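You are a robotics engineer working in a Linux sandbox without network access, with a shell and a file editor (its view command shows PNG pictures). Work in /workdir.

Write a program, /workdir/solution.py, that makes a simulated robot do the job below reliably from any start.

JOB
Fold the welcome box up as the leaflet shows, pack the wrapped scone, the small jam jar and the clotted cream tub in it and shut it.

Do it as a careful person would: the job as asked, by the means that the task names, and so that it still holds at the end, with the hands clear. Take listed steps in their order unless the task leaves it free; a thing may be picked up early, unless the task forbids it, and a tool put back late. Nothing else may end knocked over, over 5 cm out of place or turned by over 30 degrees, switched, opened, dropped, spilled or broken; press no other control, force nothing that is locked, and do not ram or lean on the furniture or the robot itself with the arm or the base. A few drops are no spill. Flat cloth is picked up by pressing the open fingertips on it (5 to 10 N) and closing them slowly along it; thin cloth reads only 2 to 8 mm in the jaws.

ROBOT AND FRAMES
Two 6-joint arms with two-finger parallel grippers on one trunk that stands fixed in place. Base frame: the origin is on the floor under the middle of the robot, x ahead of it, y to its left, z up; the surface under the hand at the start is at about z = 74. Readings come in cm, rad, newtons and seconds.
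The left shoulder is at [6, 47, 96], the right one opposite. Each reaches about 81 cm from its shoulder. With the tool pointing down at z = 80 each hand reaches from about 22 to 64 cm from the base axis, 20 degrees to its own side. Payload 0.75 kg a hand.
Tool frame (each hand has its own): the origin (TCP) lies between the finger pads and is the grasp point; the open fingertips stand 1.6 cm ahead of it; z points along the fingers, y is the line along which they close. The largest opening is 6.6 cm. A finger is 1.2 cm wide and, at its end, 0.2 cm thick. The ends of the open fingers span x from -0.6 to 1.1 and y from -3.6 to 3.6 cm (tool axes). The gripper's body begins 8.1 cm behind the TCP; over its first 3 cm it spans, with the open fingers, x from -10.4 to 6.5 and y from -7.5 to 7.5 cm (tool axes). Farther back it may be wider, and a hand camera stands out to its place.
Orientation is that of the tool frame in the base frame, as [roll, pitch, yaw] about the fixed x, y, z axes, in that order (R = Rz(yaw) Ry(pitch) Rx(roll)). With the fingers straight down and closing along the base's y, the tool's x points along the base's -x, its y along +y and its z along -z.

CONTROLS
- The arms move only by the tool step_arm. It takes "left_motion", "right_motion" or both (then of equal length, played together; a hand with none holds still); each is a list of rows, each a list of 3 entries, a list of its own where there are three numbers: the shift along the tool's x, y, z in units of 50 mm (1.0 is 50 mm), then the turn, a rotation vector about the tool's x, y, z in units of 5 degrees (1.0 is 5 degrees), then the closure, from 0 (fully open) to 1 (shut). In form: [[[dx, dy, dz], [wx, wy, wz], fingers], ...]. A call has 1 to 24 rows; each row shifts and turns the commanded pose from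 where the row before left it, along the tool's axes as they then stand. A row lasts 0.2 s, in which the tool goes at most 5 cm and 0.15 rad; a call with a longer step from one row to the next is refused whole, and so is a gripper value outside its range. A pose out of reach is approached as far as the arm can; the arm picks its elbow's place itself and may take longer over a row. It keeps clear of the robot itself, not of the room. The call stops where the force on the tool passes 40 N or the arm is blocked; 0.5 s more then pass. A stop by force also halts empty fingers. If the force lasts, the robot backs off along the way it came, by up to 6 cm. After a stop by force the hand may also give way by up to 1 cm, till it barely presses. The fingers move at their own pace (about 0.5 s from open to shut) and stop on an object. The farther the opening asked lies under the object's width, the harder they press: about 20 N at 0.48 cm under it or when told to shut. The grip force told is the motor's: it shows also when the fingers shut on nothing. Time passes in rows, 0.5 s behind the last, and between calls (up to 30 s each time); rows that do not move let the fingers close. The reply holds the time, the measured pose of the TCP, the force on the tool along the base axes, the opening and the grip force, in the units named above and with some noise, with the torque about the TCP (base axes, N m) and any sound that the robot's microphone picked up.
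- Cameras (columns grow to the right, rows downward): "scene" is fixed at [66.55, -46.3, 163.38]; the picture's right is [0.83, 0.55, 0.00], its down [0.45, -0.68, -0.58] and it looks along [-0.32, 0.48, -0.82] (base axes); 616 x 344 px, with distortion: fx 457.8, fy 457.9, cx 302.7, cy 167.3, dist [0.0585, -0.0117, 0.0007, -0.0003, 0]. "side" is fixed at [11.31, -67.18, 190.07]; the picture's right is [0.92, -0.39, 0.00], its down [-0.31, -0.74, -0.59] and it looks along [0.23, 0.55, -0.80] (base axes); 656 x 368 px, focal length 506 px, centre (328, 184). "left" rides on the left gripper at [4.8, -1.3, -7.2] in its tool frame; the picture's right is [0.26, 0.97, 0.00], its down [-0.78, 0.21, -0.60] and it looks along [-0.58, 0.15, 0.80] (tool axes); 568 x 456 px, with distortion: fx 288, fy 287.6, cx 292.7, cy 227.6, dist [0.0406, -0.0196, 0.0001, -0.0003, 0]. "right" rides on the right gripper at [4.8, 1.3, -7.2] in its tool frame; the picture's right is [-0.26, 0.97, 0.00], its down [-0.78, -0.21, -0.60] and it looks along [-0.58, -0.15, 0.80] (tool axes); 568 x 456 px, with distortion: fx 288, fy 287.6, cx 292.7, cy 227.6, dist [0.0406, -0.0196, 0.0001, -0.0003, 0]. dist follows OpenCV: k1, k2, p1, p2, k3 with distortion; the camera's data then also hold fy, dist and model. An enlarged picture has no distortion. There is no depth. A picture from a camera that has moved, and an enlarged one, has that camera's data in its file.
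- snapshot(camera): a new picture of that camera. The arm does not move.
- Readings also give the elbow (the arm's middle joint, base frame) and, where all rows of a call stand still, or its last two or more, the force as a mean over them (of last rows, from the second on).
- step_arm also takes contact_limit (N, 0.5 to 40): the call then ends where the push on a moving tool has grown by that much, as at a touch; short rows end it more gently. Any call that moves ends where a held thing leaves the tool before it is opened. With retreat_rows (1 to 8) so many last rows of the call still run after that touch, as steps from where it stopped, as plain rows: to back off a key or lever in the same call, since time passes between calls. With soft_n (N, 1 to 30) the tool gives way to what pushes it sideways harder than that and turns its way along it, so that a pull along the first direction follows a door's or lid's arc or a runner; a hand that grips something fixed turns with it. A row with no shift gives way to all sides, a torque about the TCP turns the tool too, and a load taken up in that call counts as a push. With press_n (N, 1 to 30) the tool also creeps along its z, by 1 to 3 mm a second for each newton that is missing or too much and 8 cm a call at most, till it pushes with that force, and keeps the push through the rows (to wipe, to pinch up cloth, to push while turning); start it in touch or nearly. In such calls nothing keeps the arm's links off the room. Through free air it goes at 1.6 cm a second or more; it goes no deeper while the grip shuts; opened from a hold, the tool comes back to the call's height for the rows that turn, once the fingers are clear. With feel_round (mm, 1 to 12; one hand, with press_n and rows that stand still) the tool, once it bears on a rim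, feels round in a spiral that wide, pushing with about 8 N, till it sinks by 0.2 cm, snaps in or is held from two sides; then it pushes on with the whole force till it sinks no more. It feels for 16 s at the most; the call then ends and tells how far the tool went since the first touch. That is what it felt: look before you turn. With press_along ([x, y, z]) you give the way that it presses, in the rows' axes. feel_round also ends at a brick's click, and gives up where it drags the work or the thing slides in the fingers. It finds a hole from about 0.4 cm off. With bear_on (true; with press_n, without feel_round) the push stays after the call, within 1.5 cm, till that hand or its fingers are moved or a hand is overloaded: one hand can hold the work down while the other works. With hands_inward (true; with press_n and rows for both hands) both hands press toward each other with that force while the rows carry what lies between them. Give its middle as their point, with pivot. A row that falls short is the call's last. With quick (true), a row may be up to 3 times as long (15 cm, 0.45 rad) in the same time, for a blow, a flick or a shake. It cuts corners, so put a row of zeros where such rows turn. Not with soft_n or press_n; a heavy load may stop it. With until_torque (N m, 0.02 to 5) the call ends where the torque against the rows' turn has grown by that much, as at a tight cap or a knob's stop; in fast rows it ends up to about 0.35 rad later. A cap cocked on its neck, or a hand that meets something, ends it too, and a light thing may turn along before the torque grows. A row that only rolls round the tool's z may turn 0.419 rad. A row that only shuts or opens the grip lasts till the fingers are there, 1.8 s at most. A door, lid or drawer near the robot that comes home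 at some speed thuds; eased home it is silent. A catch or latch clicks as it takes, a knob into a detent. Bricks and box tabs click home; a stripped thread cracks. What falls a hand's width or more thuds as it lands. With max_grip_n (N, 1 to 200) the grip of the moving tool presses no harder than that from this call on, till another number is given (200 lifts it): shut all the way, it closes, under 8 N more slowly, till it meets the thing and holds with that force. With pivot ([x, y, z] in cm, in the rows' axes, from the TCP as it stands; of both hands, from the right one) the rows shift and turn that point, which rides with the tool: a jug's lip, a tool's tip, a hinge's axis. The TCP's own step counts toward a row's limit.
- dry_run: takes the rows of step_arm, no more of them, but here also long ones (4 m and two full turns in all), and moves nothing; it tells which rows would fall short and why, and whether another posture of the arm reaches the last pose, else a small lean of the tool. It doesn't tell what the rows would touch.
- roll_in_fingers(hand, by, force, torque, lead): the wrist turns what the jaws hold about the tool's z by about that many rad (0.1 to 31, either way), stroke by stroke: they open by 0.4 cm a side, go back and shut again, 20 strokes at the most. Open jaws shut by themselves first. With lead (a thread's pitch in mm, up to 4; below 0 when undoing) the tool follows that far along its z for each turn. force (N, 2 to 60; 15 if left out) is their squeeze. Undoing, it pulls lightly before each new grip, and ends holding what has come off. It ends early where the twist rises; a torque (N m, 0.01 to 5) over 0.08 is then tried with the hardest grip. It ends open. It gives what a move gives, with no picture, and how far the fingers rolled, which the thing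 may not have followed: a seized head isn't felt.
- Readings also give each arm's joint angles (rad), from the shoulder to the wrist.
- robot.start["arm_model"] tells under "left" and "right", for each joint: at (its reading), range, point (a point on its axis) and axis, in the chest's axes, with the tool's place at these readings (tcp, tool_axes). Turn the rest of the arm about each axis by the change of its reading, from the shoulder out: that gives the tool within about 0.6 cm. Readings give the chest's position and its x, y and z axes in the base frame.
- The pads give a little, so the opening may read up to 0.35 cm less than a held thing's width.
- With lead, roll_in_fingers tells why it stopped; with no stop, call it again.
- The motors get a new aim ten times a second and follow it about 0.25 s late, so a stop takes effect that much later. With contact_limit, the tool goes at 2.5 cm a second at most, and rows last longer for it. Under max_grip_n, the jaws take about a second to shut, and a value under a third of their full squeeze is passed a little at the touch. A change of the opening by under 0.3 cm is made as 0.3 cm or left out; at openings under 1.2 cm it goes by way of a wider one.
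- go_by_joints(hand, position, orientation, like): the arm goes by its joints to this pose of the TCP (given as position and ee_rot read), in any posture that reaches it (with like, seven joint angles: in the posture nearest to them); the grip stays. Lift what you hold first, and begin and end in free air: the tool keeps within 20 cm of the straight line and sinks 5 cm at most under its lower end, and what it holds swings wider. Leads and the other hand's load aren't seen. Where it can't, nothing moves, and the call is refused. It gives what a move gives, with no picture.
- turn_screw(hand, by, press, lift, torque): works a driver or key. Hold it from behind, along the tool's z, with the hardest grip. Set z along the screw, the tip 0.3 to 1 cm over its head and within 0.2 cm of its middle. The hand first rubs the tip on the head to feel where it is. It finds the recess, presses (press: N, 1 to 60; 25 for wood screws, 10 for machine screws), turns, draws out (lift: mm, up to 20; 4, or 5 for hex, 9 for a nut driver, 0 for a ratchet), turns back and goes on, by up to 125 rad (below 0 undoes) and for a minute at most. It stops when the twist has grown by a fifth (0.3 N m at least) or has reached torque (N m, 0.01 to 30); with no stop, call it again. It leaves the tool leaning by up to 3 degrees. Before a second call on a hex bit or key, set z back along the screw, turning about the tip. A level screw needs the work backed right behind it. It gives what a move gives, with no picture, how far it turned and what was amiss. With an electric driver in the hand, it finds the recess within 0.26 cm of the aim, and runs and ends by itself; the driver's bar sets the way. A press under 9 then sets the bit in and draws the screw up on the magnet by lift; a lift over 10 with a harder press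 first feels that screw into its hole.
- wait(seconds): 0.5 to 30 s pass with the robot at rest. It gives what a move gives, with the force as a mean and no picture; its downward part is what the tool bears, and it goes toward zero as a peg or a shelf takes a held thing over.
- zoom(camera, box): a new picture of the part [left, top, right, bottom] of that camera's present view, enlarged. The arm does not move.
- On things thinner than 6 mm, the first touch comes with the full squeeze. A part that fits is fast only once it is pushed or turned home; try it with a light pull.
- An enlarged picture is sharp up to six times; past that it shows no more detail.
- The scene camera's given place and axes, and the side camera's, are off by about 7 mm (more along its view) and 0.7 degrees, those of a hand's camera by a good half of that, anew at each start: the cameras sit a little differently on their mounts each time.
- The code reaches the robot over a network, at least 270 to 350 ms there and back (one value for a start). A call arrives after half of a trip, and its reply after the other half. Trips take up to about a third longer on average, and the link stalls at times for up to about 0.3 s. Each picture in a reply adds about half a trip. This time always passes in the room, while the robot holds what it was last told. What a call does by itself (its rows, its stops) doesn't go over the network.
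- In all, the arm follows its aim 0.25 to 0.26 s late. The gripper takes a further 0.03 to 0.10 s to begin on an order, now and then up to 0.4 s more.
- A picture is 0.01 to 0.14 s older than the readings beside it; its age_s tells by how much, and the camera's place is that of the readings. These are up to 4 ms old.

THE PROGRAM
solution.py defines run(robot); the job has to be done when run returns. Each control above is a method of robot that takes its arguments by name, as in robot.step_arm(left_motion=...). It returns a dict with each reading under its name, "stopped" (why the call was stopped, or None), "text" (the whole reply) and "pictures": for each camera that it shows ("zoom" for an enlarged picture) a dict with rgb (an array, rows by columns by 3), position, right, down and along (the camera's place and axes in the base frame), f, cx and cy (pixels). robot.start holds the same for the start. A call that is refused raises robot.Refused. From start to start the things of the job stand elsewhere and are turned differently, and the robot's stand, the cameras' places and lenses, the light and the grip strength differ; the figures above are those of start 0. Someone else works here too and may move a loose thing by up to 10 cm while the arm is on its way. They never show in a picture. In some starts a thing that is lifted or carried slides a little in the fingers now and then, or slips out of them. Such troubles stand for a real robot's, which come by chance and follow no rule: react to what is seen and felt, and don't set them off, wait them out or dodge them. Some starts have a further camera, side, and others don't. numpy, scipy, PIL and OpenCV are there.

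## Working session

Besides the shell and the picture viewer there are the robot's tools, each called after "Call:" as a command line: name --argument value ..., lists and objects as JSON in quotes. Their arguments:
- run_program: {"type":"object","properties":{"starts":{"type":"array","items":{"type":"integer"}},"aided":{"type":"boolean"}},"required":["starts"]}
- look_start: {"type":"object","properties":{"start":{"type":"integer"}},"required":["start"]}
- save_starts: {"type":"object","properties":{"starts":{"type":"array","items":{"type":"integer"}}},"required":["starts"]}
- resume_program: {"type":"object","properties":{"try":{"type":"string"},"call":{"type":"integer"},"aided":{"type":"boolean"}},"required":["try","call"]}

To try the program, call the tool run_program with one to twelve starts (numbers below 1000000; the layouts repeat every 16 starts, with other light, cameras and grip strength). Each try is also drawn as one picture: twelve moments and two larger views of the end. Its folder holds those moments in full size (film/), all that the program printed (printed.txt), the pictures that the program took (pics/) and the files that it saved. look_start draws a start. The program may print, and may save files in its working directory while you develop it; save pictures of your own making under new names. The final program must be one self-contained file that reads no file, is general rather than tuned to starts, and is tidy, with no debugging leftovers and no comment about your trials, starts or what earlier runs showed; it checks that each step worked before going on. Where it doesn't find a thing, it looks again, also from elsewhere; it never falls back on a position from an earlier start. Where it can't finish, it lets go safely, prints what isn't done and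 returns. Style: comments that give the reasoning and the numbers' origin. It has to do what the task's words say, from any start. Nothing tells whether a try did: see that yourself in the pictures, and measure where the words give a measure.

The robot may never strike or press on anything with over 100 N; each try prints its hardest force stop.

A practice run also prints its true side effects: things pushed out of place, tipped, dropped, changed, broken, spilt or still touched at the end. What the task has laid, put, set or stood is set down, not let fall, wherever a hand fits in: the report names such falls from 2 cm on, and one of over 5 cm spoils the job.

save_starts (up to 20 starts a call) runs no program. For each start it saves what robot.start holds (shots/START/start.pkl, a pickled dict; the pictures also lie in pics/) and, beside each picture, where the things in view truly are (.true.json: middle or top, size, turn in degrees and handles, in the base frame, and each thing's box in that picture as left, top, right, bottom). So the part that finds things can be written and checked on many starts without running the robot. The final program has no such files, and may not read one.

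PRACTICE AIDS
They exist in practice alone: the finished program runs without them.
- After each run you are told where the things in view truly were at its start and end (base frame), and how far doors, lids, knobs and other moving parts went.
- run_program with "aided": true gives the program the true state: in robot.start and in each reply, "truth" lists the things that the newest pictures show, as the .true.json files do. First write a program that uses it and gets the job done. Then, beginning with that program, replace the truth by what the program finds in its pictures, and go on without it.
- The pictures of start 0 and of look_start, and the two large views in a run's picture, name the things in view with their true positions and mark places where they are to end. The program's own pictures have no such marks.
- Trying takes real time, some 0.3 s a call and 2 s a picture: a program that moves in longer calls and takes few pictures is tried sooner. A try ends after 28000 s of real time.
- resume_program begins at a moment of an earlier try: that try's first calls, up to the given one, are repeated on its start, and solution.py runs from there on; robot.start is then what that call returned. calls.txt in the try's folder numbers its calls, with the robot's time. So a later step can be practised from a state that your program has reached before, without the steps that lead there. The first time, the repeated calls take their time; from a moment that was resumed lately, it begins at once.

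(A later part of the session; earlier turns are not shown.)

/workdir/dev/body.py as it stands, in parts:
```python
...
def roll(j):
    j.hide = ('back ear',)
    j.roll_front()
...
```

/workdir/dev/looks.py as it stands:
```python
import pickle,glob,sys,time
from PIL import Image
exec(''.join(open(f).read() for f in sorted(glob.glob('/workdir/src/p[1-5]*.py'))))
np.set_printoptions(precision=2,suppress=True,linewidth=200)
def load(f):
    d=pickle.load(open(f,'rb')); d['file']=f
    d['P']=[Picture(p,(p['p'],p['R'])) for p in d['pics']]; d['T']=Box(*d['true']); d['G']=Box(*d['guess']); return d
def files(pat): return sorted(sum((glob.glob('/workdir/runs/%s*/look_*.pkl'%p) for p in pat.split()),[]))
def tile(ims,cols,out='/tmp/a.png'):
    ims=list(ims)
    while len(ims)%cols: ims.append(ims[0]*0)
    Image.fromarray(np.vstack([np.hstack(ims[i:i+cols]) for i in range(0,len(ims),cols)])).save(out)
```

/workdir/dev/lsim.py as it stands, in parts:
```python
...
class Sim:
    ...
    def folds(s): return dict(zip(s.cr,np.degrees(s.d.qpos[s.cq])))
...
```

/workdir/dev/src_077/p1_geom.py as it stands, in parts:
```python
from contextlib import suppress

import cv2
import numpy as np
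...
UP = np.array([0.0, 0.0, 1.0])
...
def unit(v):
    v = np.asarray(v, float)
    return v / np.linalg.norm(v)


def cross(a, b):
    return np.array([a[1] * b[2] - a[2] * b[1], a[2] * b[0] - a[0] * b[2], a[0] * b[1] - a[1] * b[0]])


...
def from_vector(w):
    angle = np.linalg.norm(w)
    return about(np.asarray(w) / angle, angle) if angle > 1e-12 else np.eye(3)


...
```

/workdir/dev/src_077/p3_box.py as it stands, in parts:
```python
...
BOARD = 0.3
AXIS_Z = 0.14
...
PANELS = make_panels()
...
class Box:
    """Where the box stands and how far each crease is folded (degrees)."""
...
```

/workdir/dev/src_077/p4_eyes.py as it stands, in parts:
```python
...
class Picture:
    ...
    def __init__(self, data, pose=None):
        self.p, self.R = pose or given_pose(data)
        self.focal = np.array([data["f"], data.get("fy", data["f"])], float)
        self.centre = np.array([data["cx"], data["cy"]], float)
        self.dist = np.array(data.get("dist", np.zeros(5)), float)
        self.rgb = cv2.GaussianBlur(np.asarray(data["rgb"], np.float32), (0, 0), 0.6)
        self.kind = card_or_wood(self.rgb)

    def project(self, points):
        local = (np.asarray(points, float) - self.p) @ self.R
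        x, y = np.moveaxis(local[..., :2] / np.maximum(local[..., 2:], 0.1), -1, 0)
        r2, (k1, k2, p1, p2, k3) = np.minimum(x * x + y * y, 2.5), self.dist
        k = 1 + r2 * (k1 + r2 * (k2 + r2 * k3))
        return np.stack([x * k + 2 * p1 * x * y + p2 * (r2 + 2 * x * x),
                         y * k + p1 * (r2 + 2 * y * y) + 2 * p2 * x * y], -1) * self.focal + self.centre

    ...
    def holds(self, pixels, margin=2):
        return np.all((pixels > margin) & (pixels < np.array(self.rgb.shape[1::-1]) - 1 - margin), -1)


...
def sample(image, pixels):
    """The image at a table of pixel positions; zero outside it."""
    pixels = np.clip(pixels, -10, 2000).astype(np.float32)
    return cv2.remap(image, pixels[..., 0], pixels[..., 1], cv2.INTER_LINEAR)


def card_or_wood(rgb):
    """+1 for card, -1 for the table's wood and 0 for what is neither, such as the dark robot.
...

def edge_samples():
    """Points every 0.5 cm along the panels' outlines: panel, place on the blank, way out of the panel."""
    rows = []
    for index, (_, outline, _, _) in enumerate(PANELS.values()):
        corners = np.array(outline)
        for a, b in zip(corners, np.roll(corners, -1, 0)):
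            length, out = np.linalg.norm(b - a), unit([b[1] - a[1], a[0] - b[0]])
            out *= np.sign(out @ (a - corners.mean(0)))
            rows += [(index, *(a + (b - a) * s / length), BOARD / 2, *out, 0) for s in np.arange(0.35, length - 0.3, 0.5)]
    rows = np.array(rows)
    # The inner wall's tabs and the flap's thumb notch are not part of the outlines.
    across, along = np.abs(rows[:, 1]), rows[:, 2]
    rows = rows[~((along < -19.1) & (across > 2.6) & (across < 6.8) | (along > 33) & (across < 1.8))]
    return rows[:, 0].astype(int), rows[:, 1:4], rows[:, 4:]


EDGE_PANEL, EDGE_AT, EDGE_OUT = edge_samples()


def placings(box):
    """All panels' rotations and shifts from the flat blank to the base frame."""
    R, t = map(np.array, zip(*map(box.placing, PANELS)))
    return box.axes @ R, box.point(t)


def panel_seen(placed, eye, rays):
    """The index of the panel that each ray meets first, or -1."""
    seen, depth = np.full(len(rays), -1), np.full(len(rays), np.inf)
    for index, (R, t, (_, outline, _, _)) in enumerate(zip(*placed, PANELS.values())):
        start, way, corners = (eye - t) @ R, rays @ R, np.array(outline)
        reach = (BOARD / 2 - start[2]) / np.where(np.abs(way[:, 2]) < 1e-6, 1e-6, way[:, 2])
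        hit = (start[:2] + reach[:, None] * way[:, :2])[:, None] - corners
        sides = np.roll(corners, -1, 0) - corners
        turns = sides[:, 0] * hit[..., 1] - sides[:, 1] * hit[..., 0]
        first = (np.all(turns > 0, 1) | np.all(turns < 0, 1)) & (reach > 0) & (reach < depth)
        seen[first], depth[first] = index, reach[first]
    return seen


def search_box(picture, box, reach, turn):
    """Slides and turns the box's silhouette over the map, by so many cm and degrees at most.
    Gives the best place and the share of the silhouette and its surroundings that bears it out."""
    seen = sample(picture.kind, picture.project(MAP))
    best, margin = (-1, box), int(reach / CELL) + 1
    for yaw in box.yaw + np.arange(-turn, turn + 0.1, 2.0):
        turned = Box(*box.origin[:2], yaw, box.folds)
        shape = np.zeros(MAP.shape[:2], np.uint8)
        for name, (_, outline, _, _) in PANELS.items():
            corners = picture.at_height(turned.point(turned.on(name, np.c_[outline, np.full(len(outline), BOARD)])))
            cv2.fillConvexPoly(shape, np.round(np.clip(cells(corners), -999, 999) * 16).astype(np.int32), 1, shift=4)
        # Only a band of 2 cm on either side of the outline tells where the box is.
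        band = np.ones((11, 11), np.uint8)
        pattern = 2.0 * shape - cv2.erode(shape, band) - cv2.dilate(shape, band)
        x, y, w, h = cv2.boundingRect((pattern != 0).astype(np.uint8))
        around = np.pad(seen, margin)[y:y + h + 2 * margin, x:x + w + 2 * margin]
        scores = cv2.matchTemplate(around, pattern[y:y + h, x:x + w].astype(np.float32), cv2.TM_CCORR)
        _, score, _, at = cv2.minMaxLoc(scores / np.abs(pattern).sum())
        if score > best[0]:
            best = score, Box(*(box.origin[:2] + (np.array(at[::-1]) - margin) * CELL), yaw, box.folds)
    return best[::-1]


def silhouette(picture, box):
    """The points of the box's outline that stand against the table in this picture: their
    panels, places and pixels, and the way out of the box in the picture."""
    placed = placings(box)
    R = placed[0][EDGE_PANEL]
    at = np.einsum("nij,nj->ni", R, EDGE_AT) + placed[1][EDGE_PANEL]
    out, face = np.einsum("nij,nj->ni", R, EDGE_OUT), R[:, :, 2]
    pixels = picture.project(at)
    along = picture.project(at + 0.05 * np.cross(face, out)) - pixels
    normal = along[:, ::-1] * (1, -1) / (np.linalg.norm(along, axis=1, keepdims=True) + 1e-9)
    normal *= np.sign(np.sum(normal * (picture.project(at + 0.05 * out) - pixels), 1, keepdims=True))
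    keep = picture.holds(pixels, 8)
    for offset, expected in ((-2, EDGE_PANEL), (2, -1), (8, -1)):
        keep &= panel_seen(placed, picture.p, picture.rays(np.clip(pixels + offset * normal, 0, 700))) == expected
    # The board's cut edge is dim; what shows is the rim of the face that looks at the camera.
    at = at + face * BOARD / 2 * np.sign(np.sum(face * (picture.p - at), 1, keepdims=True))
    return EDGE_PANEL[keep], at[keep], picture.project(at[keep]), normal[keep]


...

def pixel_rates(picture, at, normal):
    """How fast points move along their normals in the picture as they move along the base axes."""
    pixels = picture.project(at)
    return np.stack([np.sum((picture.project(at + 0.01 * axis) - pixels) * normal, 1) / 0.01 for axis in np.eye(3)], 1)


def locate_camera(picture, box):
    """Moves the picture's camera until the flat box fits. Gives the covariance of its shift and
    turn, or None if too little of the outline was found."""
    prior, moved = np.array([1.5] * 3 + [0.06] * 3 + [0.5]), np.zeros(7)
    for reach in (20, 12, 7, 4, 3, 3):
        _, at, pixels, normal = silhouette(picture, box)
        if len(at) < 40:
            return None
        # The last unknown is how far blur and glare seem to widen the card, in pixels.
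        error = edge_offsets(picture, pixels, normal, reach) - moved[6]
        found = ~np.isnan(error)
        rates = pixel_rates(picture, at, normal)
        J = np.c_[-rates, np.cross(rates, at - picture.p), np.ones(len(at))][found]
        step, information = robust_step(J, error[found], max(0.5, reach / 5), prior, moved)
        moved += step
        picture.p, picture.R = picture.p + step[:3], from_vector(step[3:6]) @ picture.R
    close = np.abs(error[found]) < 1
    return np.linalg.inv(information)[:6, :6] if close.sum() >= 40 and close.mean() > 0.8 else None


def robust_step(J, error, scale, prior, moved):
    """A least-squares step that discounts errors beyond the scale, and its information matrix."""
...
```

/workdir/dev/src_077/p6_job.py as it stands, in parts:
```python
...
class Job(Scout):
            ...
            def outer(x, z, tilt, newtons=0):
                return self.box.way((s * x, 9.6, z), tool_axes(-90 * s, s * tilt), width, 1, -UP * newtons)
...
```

View /tmp/a.png

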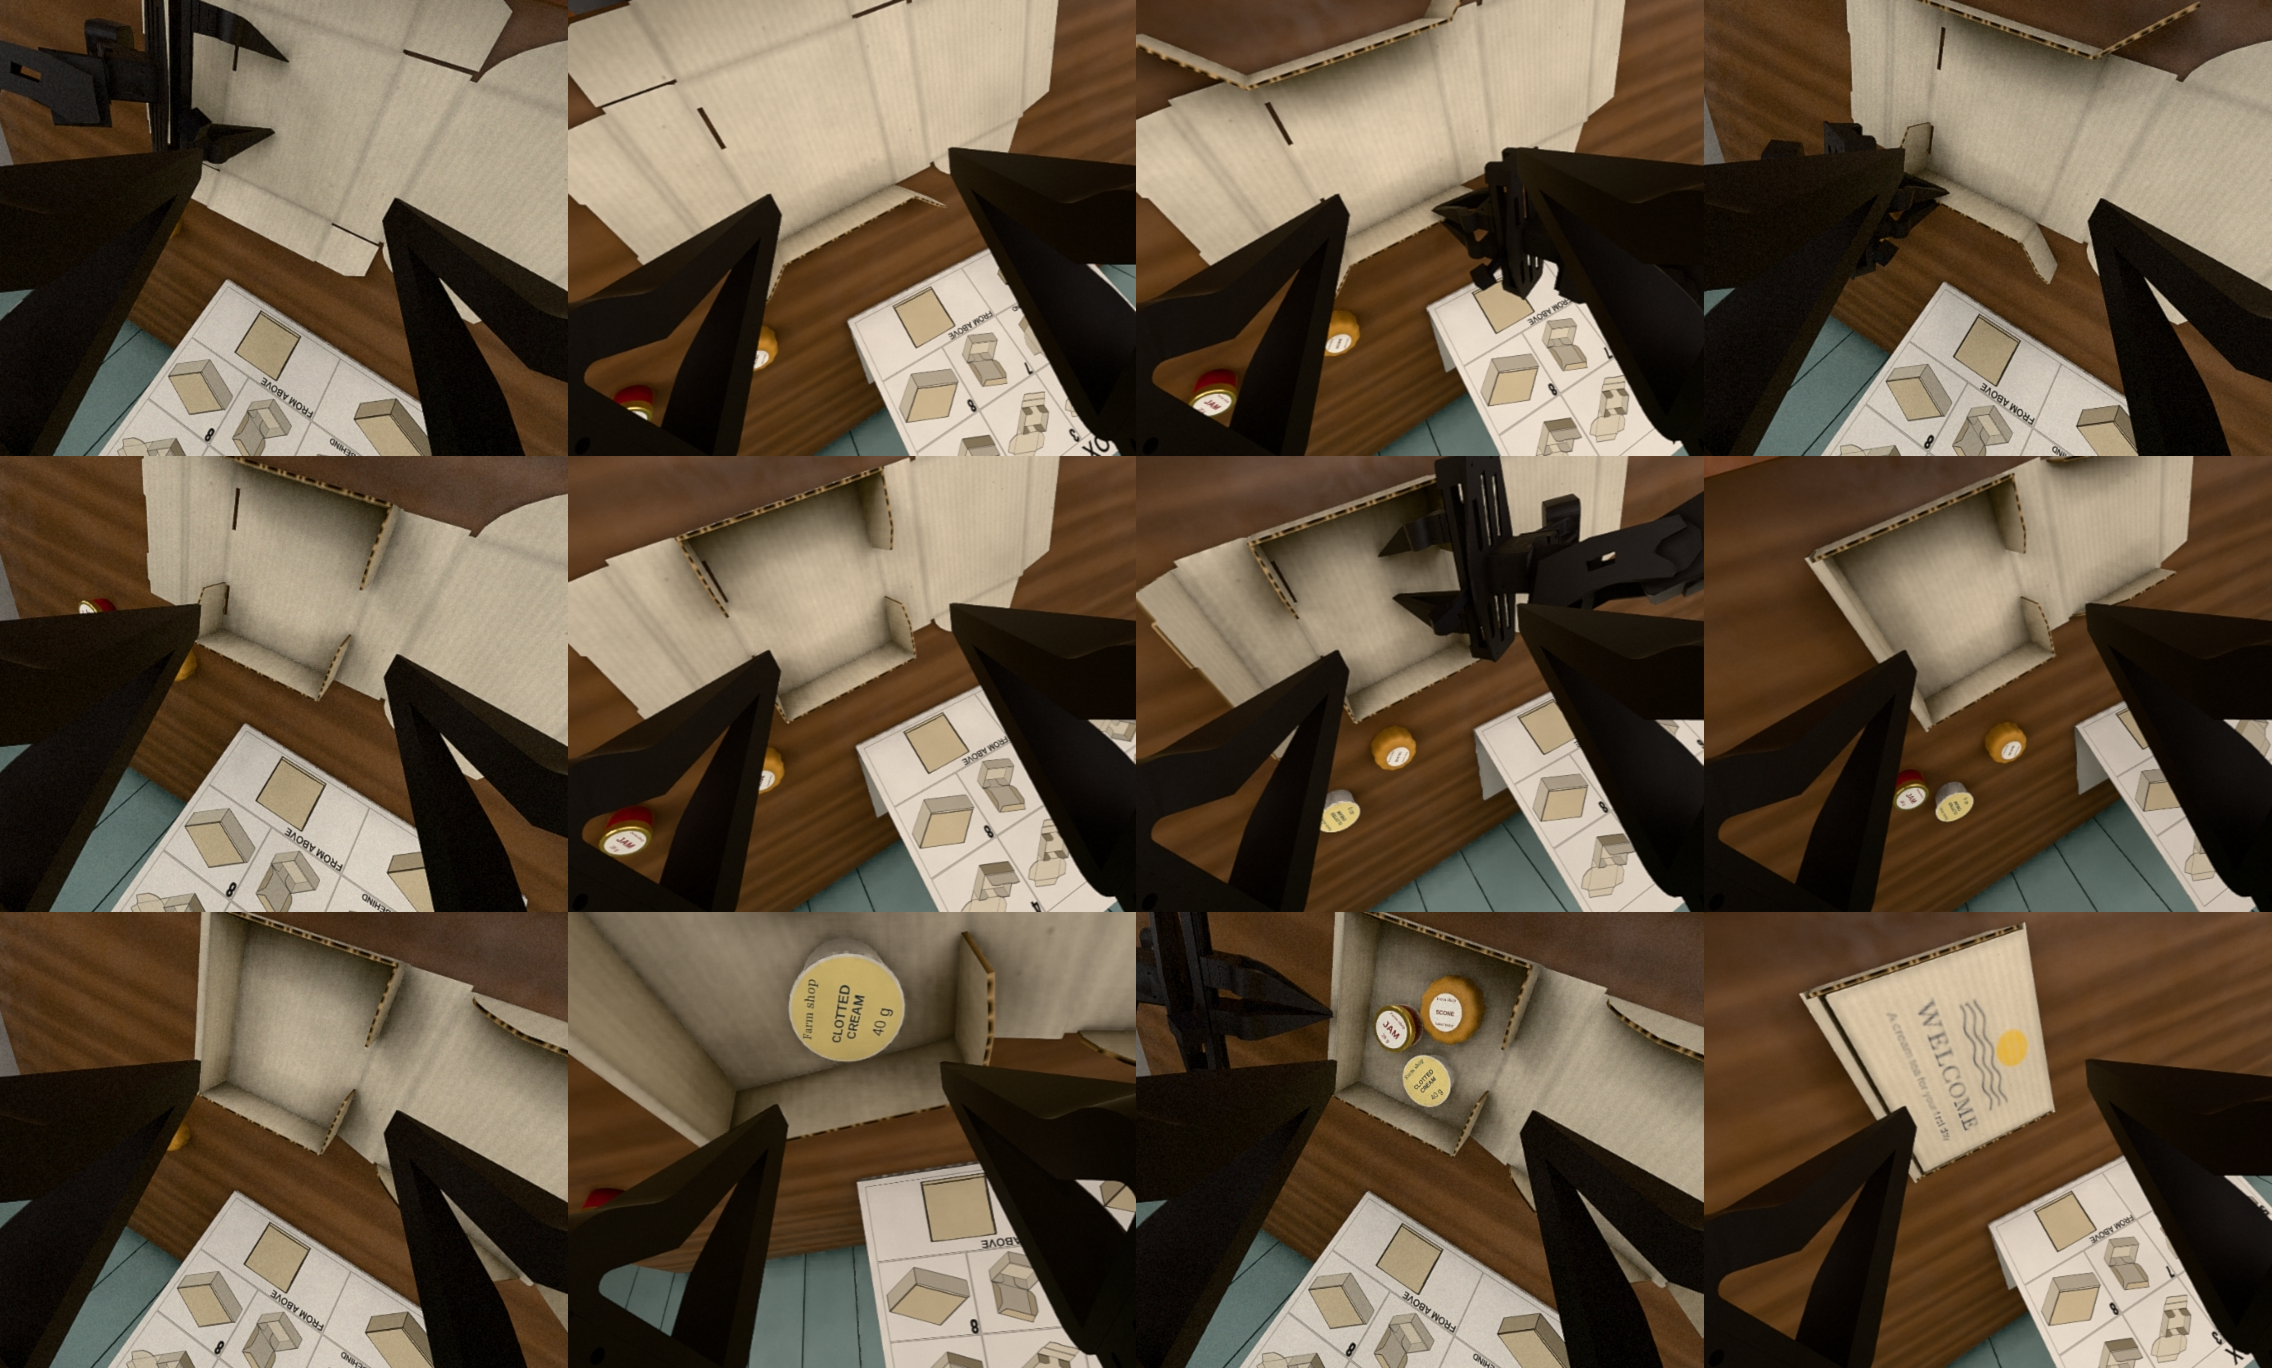

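```bash
cd /workdir; python3 - <<'EOF'
s=open('src/p4_eyes.py').read()
s=s.replace('''        self.kind = card_or_wood(self.rgb)
''','''        self.kind = card_or_wood(self.rgb)
        # Card reflects about four times as much blue as the wood and as its own cut edges do.
        self.pale = np.log(self.rgb[..., 2] + 15)
        dark = (self.rgb.max(2) < 0.3 * np.percentile(self.rgb[..., 0], 97)) & (self.rgb[..., 0] < 1.3 * self.rgb[..., 1] + 4)
        self.robot = cv2.dilate(cv2.morphologyEx(np.float32(dark), cv2.MORPH_OPEN, np.ones((6, 6))), np.ones((9, 9)))
''')
old=s[s.index("def edge_samples():"):s.index("def placings(box):")]
new='''def edge_samples():
    """Points every 0.6 cm along the panels' outlines: panel, place on the blank, way out of the
    panel, and whether the edge is a cut one rather than a crease."""
    rows, outlines = [], [np.float32(outline) for _, outline, _, _ in PANELS.values()]
    for index, corners in enumerate(outlines):
        for a, b in zip(corners, np.roll(corners, -1, 0)):
            length, out = np.linalg.norm(b - a), unit([b[1] - a[1], a[0] - b[0]])
            out *= np.sign(out @ (a - corners.mean(0)))
            for at in a + np.outer(np.arange(0.35, length - 0.3, 0.6), b - a) / length:
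                # The inner wall's tabs and the flap's thumb notch are not part of the outlines.
                if not (at[1] < -19.1 and 2.6 < abs(at[0]) < 6.8 or at[1] > 33 and abs(at[0]) < 1.8):
                    cut = all(cv2.pointPolygonTest(other, tuple(at + 0.05 * out), False) < 0 for other in outlines)
                    rows.append((index, *at, BOARD / 2, *out, 0, cut))
    rows = np.array(rows)
    return rows[:, 0].astype(int), rows[:, 1:4], rows[:, 4:7], rows[:, 7] > 0


def lineage(name):
    return [name] + lineage(PANELS[name][0]) if name != "base" else []


EDGE_PANEL, EDGE_AT, EDGE_OUT, EDGE_CUT = edge_samples()
# Which creases (columns) carry which panels (rows).
CARRIES = np.array([[crease in lineage(name) for crease in PANELS] for name in PANELS])


'''
s=s.replace(old,new)
old=s[s.index("def panel_seen("):s.index("def search_box(")]
new='''def card_depth(placed, eye, rays):
    """How many times its length each ray goes until it meets card; infinite where it does not."""
    depth = np.full(len(rays), np.inf)
    for R, t, (_, outline, _, _) in zip(*placed, PANELS.values()):
        start, way, corners = (eye - t) @ R, rays @ R, np.array(outline)
        reach = (BOARD / 2 - start[2]) / np.where(np.abs(way[:, 2]) < 1e-6, 1e-6, way[:, 2])
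        normals = (np.roll(corners, -1, 0) - corners)[:, ::-1] * (1, -1)
        sides = normals @ (start[:2] + reach[:, None] * way[:, :2]).T - np.sum(normals * corners, 1, keepdims=True)
        hit = (np.all(sides > 0, 0) | np.all(sides < 0, 0)) & (reach > 0)
        depth[hit] = np.minimum(depth, reach)[hit]
    return depth


'''
s=s.replace(old,new)
old=s[s.index("def silhouette("):s.index("def pixel_rates(")]
new='''def rims(picture, box, every=1):
    """The points where card should give way to the table or to a cut edge, which is brown too:
    their panels, places and pixels, and the way from card to brown in the picture."""
    placed, panel = placings(box), EDGE_PANEL[::every]
    R = placed[0][panel]
    at, out = np.einsum("nij,nj->ni", R, EDGE_AT[::every]) + placed[1][panel], np.einsum("nij,nj->ni", R, EDGE_OUT[::every])
    sight = at - picture.p
    pixel = np.linalg.norm(sight, axis=1, keepdims=True) / picture.focal[0]
    face = -R[:, :, 2] * np.sign(np.sum(R[:, :, 2] * sight, 1, keepdims=True))
    # One pixel's step across the edge and out of the panel, square to the line of sight.
    across = np.cross(sight, np.cross(face, out))
    across *= np.sign(np.sum(across * out, 1, keepdims=True)) * pixel / np.linalg.norm(across, axis=1, keepdims=True)
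    near, far = at + face * BOARD / 2, at - face * BOARD / 2
    strip = EDGE_CUT[::every] & (np.sum((far - near) * across, 1) > 1.5 * pixel[:, 0] ** 2)
    probes = np.array([at, at - 3 * across, at + 3 * across, at + 6 * across])
    depth = card_depth(placed, picture.p, probes.reshape(-1, 3) - picture.p).reshape(4, -1)
    free, card = depth > 1 - 0.6 / np.linalg.norm(sight, axis=1), depth < np.inf
    first = free[0] & free[1] & free[2] & card[1] & (strip | ~card[2] & ~card[3])
    second = free[0] & free[2] & strip & card[2] & card[3]
    panel, at = np.r_[panel[first], panel[second]], np.r_[near[first], far[second]]
    pixels = picture.project(at)
    along = picture.project(at + 0.05 * np.cross(face, out)[np.r_[np.flatnonzero(first), np.flatnonzero(second)]]) - pixels
    normal = along[:, ::-1] * (1, -1) / (np.linalg.norm(along, axis=1, keepdims=True) + 1e-9)
    normal *= np.sign(np.sum(normal * (picture.project(at + np.r_[across[first], -across[second]]) - pixels), 1, keepdims=True))
    keep = picture.holds(pixels, 5)
    keep[keep] = picture.robot[tuple(np.int32(pixels[keep]).T[::-1])] == 0
    return panel[keep], at[keep], pixels[keep], normal[keep]


def edge_offsets(picture, pixels, normal, reach):
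    """How many pixels along each normal the nearest clear step from card to brown lies, or NaN."""
    if not len(pixels):
        return np.zeros(0)
    steps = np.arange(-reach - 2, reach + 2.1, 0.5)
    line = pixels[:, None] + steps[:, None] * normal[:, None]
    pale, blue = sample(picture.pale, line), sample(picture.rgb, line)[..., 2]
    steps, slope = steps[3:-3], blue[:, 1:-5] - blue[:, 5:-1]
    clear = (pale[:, :-6] - pale[:, 6:] > 0.22) & (sample(picture.robot, line) == 0)[:, 3:-3] & picture.holds(line[:, 3:-3], 3)
    before, peak, after = slope[:, :-2], slope[:, 1:-1], slope[:, 2:]
    found = clear[:, 1:-1] & (peak >= before) & (peak > after)
    offset = steps[1:-1] + 0.25 * (before - after) / np.minimum(before - 2 * peak + after, -1e-3)
    nearest = np.where(found, np.abs(offset), np.inf).argmin(1)
    return np.where(found.any(1), offset[np.arange(len(line)), nearest], np.nan)


def evidence(pictures, box, slack=2.5):
    """How many of the box's rims are seen where they should be, less a charge for those that are not."""
    total = 0.0
    for picture in pictures:
        offsets = edge_offsets(picture, *rims(picture, box, 2)[2:], slack)
        total += np.nansum(1 - 0.5 * (offsets / slack) ** 2) - 0.5 * np.isnan(offsets).sum()
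    return total


def fit_box(pictures, box, doubt, reaches=(10, 6, 4, 3, 2)):
    """Adjusts the box's place and folds to the pictures; doubt tells by how many degrees each
    fold may be off. Gives the box and, for each panel, how many points were expected and found."""
    count = len(PANELS)
    # The place, the folds, and for each picture the camera's turn, its height and the glare in pixels.
    prior = np.r_[2.0, 2.0, 0.1, np.radians([doubt[name] for name in PANELS]), np.tile([0.003] * 3 + [0.12, 0.4], len(pictures))]
    moved = np.zeros(len(prior))
    for reach in reaches:
        (R, t), rows, errors, panels = placings(box), [], [], []
        hinges = [(0, 0, 0, 0, 0, 0) if crease is None else (*crease, AXIS_Z, out[1], -out[0], 0) for _, _, crease, out in PANELS.values()]
        pivots, axes = np.einsum("nij,nkj->kni", R, np.reshape(hinges, (-1, 2, 3)))
        for k, picture in enumerate(pictures):
            own = slice(3 + count + 5 * k, 8 + count + 5 * k)
            seen = copy(picture)
            seen.p, seen.R = picture.p + UP * moved[own][3], from_vector(moved[own][:3]) @ picture.R
            panel, at, pixels, normal = rims(seen, box)
            rates, J = pixel_rates(seen, at, normal), np.zeros((len(at), len(prior)))
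            J[:, :2], J[:, 2] = rates[:, :2], np.cross(at - box.origin, rates)[:, 2]
            J[:, 3:3 + count] = np.einsum("nki,ni->nk", np.cross(axes, at[:, None] - pivots - t), rates) * CARRIES[panel]
            J[:, own] = np.c_[np.cross(rates, at - seen.p), -rates[:, 2], np.ones(len(at))]
            rows.append(J), panels.append(panel), errors.append(edge_offsets(seen, pixels, normal, reach) - moved[own][4])
        J, error, panel = map(np.concatenate, (rows, errors, panels))
        found = ~np.isnan(error)
        step, _ = robust_step(J[found], error[found], max(0.7, reach / 4), prior, moved)
        moved += step
        box = Box(*(box.origin[:2] + step[:2]), box.yaw + np.degrees(step[2]),
                  {name: box.folds[name] + np.degrees(turn) for name, turn in zip(PANELS, step[3:])})
    return box, np.array([np.bincount(panel, weights, count) for weights in (None, np.abs(error) < 1.3)])


'''
s=s.replace(old,new)
s=s.replace("_, at, pixels, normal = silhouette(picture, box)","_, at, pixels, normal = rims(picture, box)")
open('src/p4_eyes.py','w').write(s)
s=open('src/p1_geom.py').read()
open('src/p1_geom.py','w').write(s.replace("from contextlib import suppress\n","from contextlib import suppress\nfrom copy import copy\n"))
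EOF
cat >> dev/looks.py <<'EOF'
def overlay(pic,box,raw):
    img=np.ascontiguousarray(raw).copy(); img[(pic.robot>0)]//=2; img[...,2][pic.robot>0]+=60
    pan,at,px,nr=rims(pic,box); e=edge_offsets(pic,px,nr,2)
    for p,n,v in zip(px,nr,e): cv2.circle(img,tuple(np.round(p).astype(int)),1,(0,255,0) if abs(v)<1.5 else (255,0,0),-1)
    return img
SH={v:''.join(w[0] for w in v.split()) if ' ' in v else v for v in PANELS}
EOF
cat > /tmp/t1.py <<'EOF'
exec(open('/workdir/dev/looks.py').read())
F=files('075 076 077'); ims=[]
for i,f in enumerate(F):
    d=load(f)
    if d['tag'] in('scone','jar','tub'): continue
    T=d['T']; t=time.time(); b,c=fit_box(d['P'][:1],T,{k:1 if abs(v)<2 else 5 for k,v in T.folds.items()})
    print(i,d['at'],d['tag'][0],np.r_[b.origin[:2]-T.origin[:2],b.yaw-T.yaw],'%d %.2f %.2fs'%(c[0].sum(),c[1].sum()/c[0].sum(),time.time()-t),' '.join('%s%s%.0f%+.0f'%(SH[k],'=' if k in d['fresh'] else '~',v,b.folds[k]-v) for k,v in T.folds.items() if abs(b.folds[k]-v)>2))
    if i in (5,7,13,16,20,24,27,35,37,42,45,47): ims.append(overlay(d['P'][0],b,d['pics'][0]['rgb']))
tile(ims,4)
EOF
python3 /tmp/t1.py
```

```text
3 near l [-0.04 -0.02  0.03] 76 1.00 0.02s 
4 near l [-0.02 -0.1  -0.36] 82 0.98 0.02s fs=23+2
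5 near l [-0.07 -0.08 -0.45] 63 0.97 0.03s fs=23+3
6 near l [ 0.01 -0.07 -0.17] 82 0.96 0.02s 
7 near r [ 0.    0.1  -0.35] 77 0.95 0.02s ffe~-43+3
8 far l [-0.01  0.01 -0.02] 93 0.97 0.02s 
9 far l [-0.02 -0.02 -0.1 ] 94 0.97 0.02s ns=24-3
10 far l [-0.03 -0.01 -0.21] 66 0.92 0.02s ns=24-2
11 far l [ 0.07  0.01 -0.21] 136 0.93 0.02s 
12 far r [ 0.05  0.12 -0.19] 143 0.90 0.02s nbe=-42+7
13 fears r [ 0.08  0.09 -0.22] 115 0.89 0.02s 
14 fears l [ 0.05 -0.02  0.01] 140 0.92 0.02s nbe=-41-2 ffe=90-2
15 fears r [ 0.04  0.11 -0.04] 142 0.88 0.02s 
16 fears l [0.1  0.01 0.  ] 120 0.93 0.02s 
17 fears l [-0.03 -0.02 -0.05] 162 0.91 0.03s 
18 fears r [ 0.02 -0.01 -0.01] 155 0.86 0.02s nbe=-41+7 ffe=90-5
19 bears l [-0.03 -0.07 -0.16] 171 0.78 0.02s 
20 bears l [ 0.04 -0.16  0.06] 170 0.87 0.02s 
21 bears r [ 0.04 -0.04 -0.06] 145 0.82 0.02s nfe=-41+2 ffe=90+3
22 bears r [ 0.01 -0.13 -0.29] 168 0.75 0.02s nbe=90-2 ffe=90+2
23 bears l [ 0.08 -0.15  0.27] 184 0.83 0.02s 
24 bears r [ 0.06  0.13 -0.02] 231 0.67 0.02s 
25 front r [ 0.06  0.04 -0.08] 114 0.88 0.02s ns=90-3
26 front r [ 0.16  0.08 -0.15] 145 0.81 0.02s ns=90-6
27 front r [ 0.09  0.19 -0.02] 105 0.82 0.02s 
28 seat l [-0.03 -0.14 -0.42] 215 0.69 0.03s top=90+5
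29 seat r [ 0.07 -0.11 -0.38] 231 0.65 0.02s top=90+4 nfe=90-7
30 nwing l [-0.18 -0.07 -0.36] 166 0.81 0.02s top=90+3 ns=91-4
31 nwing l [ 0.01 -0.12 -0.04] 230 0.75 0.02s top=90+4 ns=91-3
32 nwing r [ 0.2  -0.14  0.16] 197 0.76 0.02s top=90+7 nfe=90-7 nbe=90-3
33 fwing l [-0.06 -0.08 -0.35] 190 0.81 0.02s front=90+2 top=90+3 ns=91-5
34 fwing l [-0.06 -0.19 -0.38] 227 0.78 0.02s front=90+2 top=90+4
35 fwing r [ 0.19 -0.18 -0.46] 212 0.83 0.02s top=90+8 nw=103+4 nfe=90-7 nbe=90-3
36 flap l [-0.05 -0.12 -0.22] 182 0.82 0.02s top=90+4 ns=91-4
37 flap l [ 0.05 -0.11  0.16] 238 0.72 0.02s top=90+5
38 flap r [ 0.06 -0.11  0.11] 257 0.65 0.02s top=90+4 flap=58+2 nw=103+8 nfe=90-8 nbe=90-2
40 pack r [ 0.02 -0.14  0.03] 240 0.65 0.02s top=90+4 flap=58+2 nfe=90-8
42 pack r [ 0.09 -0.07  0.23] 94 0.63 0.02s ffe=90+4
44 pack r [-0.01 -0.15  0.02] 249 0.63 0.02s top=90+6 flap=58+2 nw=103+4 nfe=90-8 nbe=87-2
45 shut l [ 0.03 -0.11 -0.02] 210 0.87 0.02s top=90+6 ns=91-3 nfe=90-10
46 tuck l [-0.05  0.67 -0.26] 222 0.64 0.02s front=90-8 top=90+4 back=88+5 lid=93-6 nfe=90-6 fw~101+8
47 tuck r [ 0.09 -0.4  -0.15] 295 0.58 0.03s front=90+2 top=90+5 back=88-6 lid=93+6 nfe=90-4 nbe=90+4 fs~91+3 fw=101+5
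```

View /tmp/a.png

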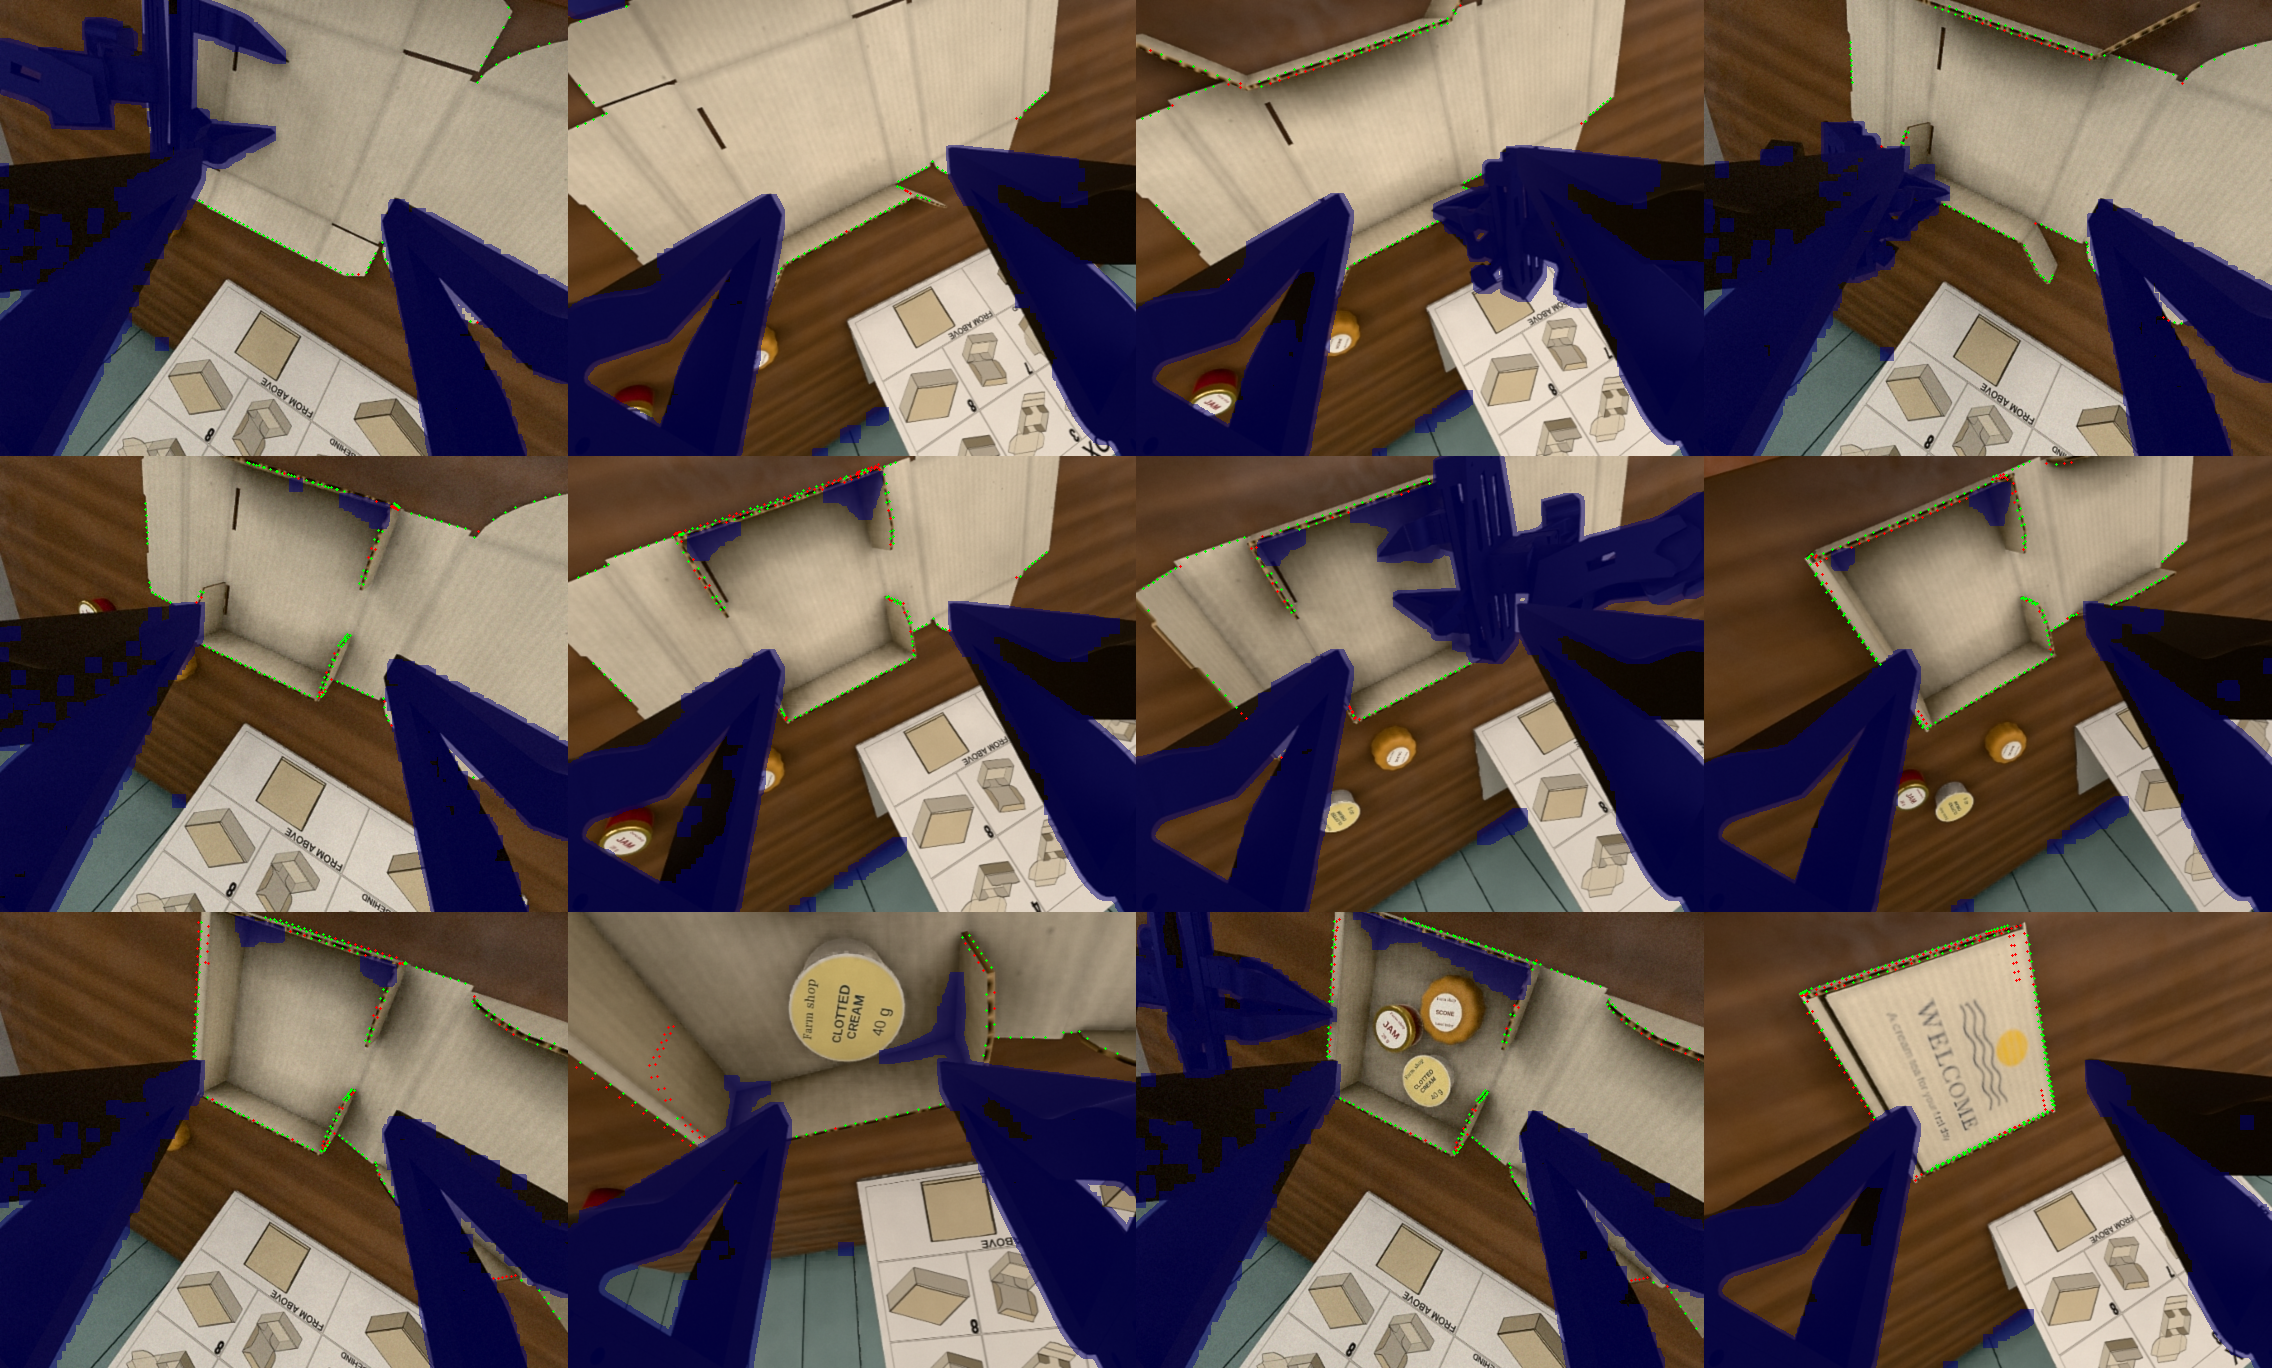

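```bash
cd /workdir; python3 - <<'EOF'
s=open('src/p4_eyes.py').read()
s=s.replace('''        dark = (self.rgb.max(2) < 0.3 * np.percentile(self.rgb[..., 0], 97)) & (self.rgb[..., 0] < 1.3 * self.rgb[..., 1] + 4)
''','''        dark = self.rgb.max(2) < 0.23 * np.percentile(self.rgb[..., 0], 97)
''')
s=s.replace("    free, card = depth > 1 - 0.6 / np.linalg.norm(sight, axis=1), depth < np.inf\n","    free, card = (1 - depth) * np.linalg.norm(sight, axis=1) < [[0.1], [0.6], [0.3], [0.3]], depth < np.inf\n")
s=s.replace('''    pale, blue = sample(picture.pale, line), sample(picture.rgb, line)[..., 2]
''','''    # Lines side by side even out the flutes that show in a cut edge.
    blue = np.mean([sample(picture.blue, line + k * normal[:, None, ::-1] * (1, -1)) for k in (-3, -1.5, 0, 1.5, 3)], 0)
    pale = np.log(blue + 15)
''')
s=s.replace("self.pale = np.log(self.rgb[..., 2] + 15)","self.blue = self.rgb[..., 2].copy()")
open('src/p4_eyes.py','w').write(s)
EOF
python3 /tmp/t1.py | awk '{print $1,$(NF>0?0:0)}' | cut -d' ' -f2- | sed -n '10,44p' | cut -c1-120 | awk 'NR%2'; python3 - <<'EOF'
import json,glob
for s in range(16):
    T={}
    for f in glob.glob(f'/workdir/shots/{s}/pics/*.true.json'):
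        t=json.load(open(f)); t=t if isinstance(t,list) else t['things']
        for x in t: T[x['name']]=x
    b=T['welcome box']
    print(s,b['centre'][:2],b['yaw'],*[T[n]['centre'][:2] if n in T else None for n in('wrapped scone','small jam jar','clotted cream tub')],[ (n,T[n]['centre'],T[n].get('size')) for n in T if 'leaf' in n])
EOF
```

```text
12 far r [ 0.05  0.08 -0.19] 143 0.93 0.02s nbe=-42+4
14 fears l [ 0.06 -0.02 -0.01] 134 0.96 0.02s nbe=-41-2
16 fears l [0.11 0.01 0.01] 113 0.96 0.02s 
18 fears r [ 0.03 -0.   -0.01] 150 0.90 0.02s nbe=-41+6
20 bears l [ 0.03 -0.18  0.03] 155 0.92 0.02s 
22 bears r [ 0.02 -0.08 -0.29] 159 0.75 0.02s ffe=90+3
24 bears r [ 0.05  0.12 -0.01] 226 0.76 0.02s 
26 front r [ 0.17  0.11 -0.17] 123 0.85 0.02s 
28 seat l [-0.02 -0.15 -0.42] 212 0.75 0.02s top=90+6
30 nwing l [-0.18 -0.06 -0.35] 157 0.87 0.02s front=90+2 top=90+3 ns=91-3
32 nwing r [ 0.22 -0.06  0.06] 196 0.69 0.02s top=90+6 nfe=90+2
34 fwing l [-0.03 -0.24 -0.24] 223 0.88 0.02s front=90+2 top=90+6
36 flap l [-0.02 -0.14 -0.08] 156 0.87 0.02s top=90+2 ns=91-3
38 flap r [ 0.06 -0.05  0.1 ] 252 0.70 0.02s top=90+4 flap=58+2 nw=103+7
42 pack r [ 0.02 -0.06  0.03] 68 0.81 0.02s 
45 shut l [ 0.07 -0.18  0.13] 228 0.75 0.02s top=90+4
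47 tuck r [-0.03 -0.15 -0.27] 271 0.70 0.03s top=90+5 back=88-3 lid=93+3 nbe=90+4 fw=101+8
0 [43.0, 17.2] 16.0 [41.4, -26.2] [45.5, -10.5] [58.4, -14.5] []
1 [36.4, 11.7] -16.0 [51.1, -14.9] [60.1, 5.5] [30.2, -15.6] []
2 [28.7, 6.4] -5.0 [40.0, -20.4] [48.3, -20.1] [42.8, -34.6] []
3 [45.2, 22.0] 17.0 [57.6, -10.6] [47.7, -9.0] [38.4, -25.6] []
4 [41.1, 24.1] 16.0 [30.9, -1.5] [62.6, 9.2] [43.9, -12.1] []
5 [44.8, 3.0] -6.0 [61.6, -16.2] [44.7, -21.6] [38.3, -30.2] []
6 [45.4, 17.6] 19.0 [32.2, -7.6] [50.2, -4.5] [46.9, -15.6] []
7 [38.1, 24.6] 26.0 [43.4, -4.2] [30.4, -10.7] [50.9, -16.0] [('leaflet', [66.2, 24.4, 87.3], [42.0, 19.3, 26.5])]
8 [47.9, 19.6] -6.0 [53.0, -8.5] [37.6, -7.3] [34.0, -17.1] []
9 [40.3, 12.2] -1.0 [34.9, -14.4] [50.1, -16.2] [28.6, -24.7] []
10 [46.8, 7.2] 12.0 [45.0, -20.7] [34.2, -26.5] [65.6, -10.0] []
11 [48.2, 15.4] -5.0 [31.4, -21.9] [45.1, -15.9] [63.1, -25.2] []
12 [38.6, 21.2] 4.0 [41.2, -9.7] [53.9, -17.1] [28.3, -16.8] []
13 [36.5, 9.6] 8.0 [56.1, -11.2] [37.9, -16.4] [36.8, -26.2] []
14 [45.4, 21.7] 17.0 [50.4, -3.2] [29.7, 8.1] [44.1, -12.8] []
15 [47.4, 28.8] 17.0 [50.6, -2.9] [34.4, -7.2] [59.3, 3.1] []
```

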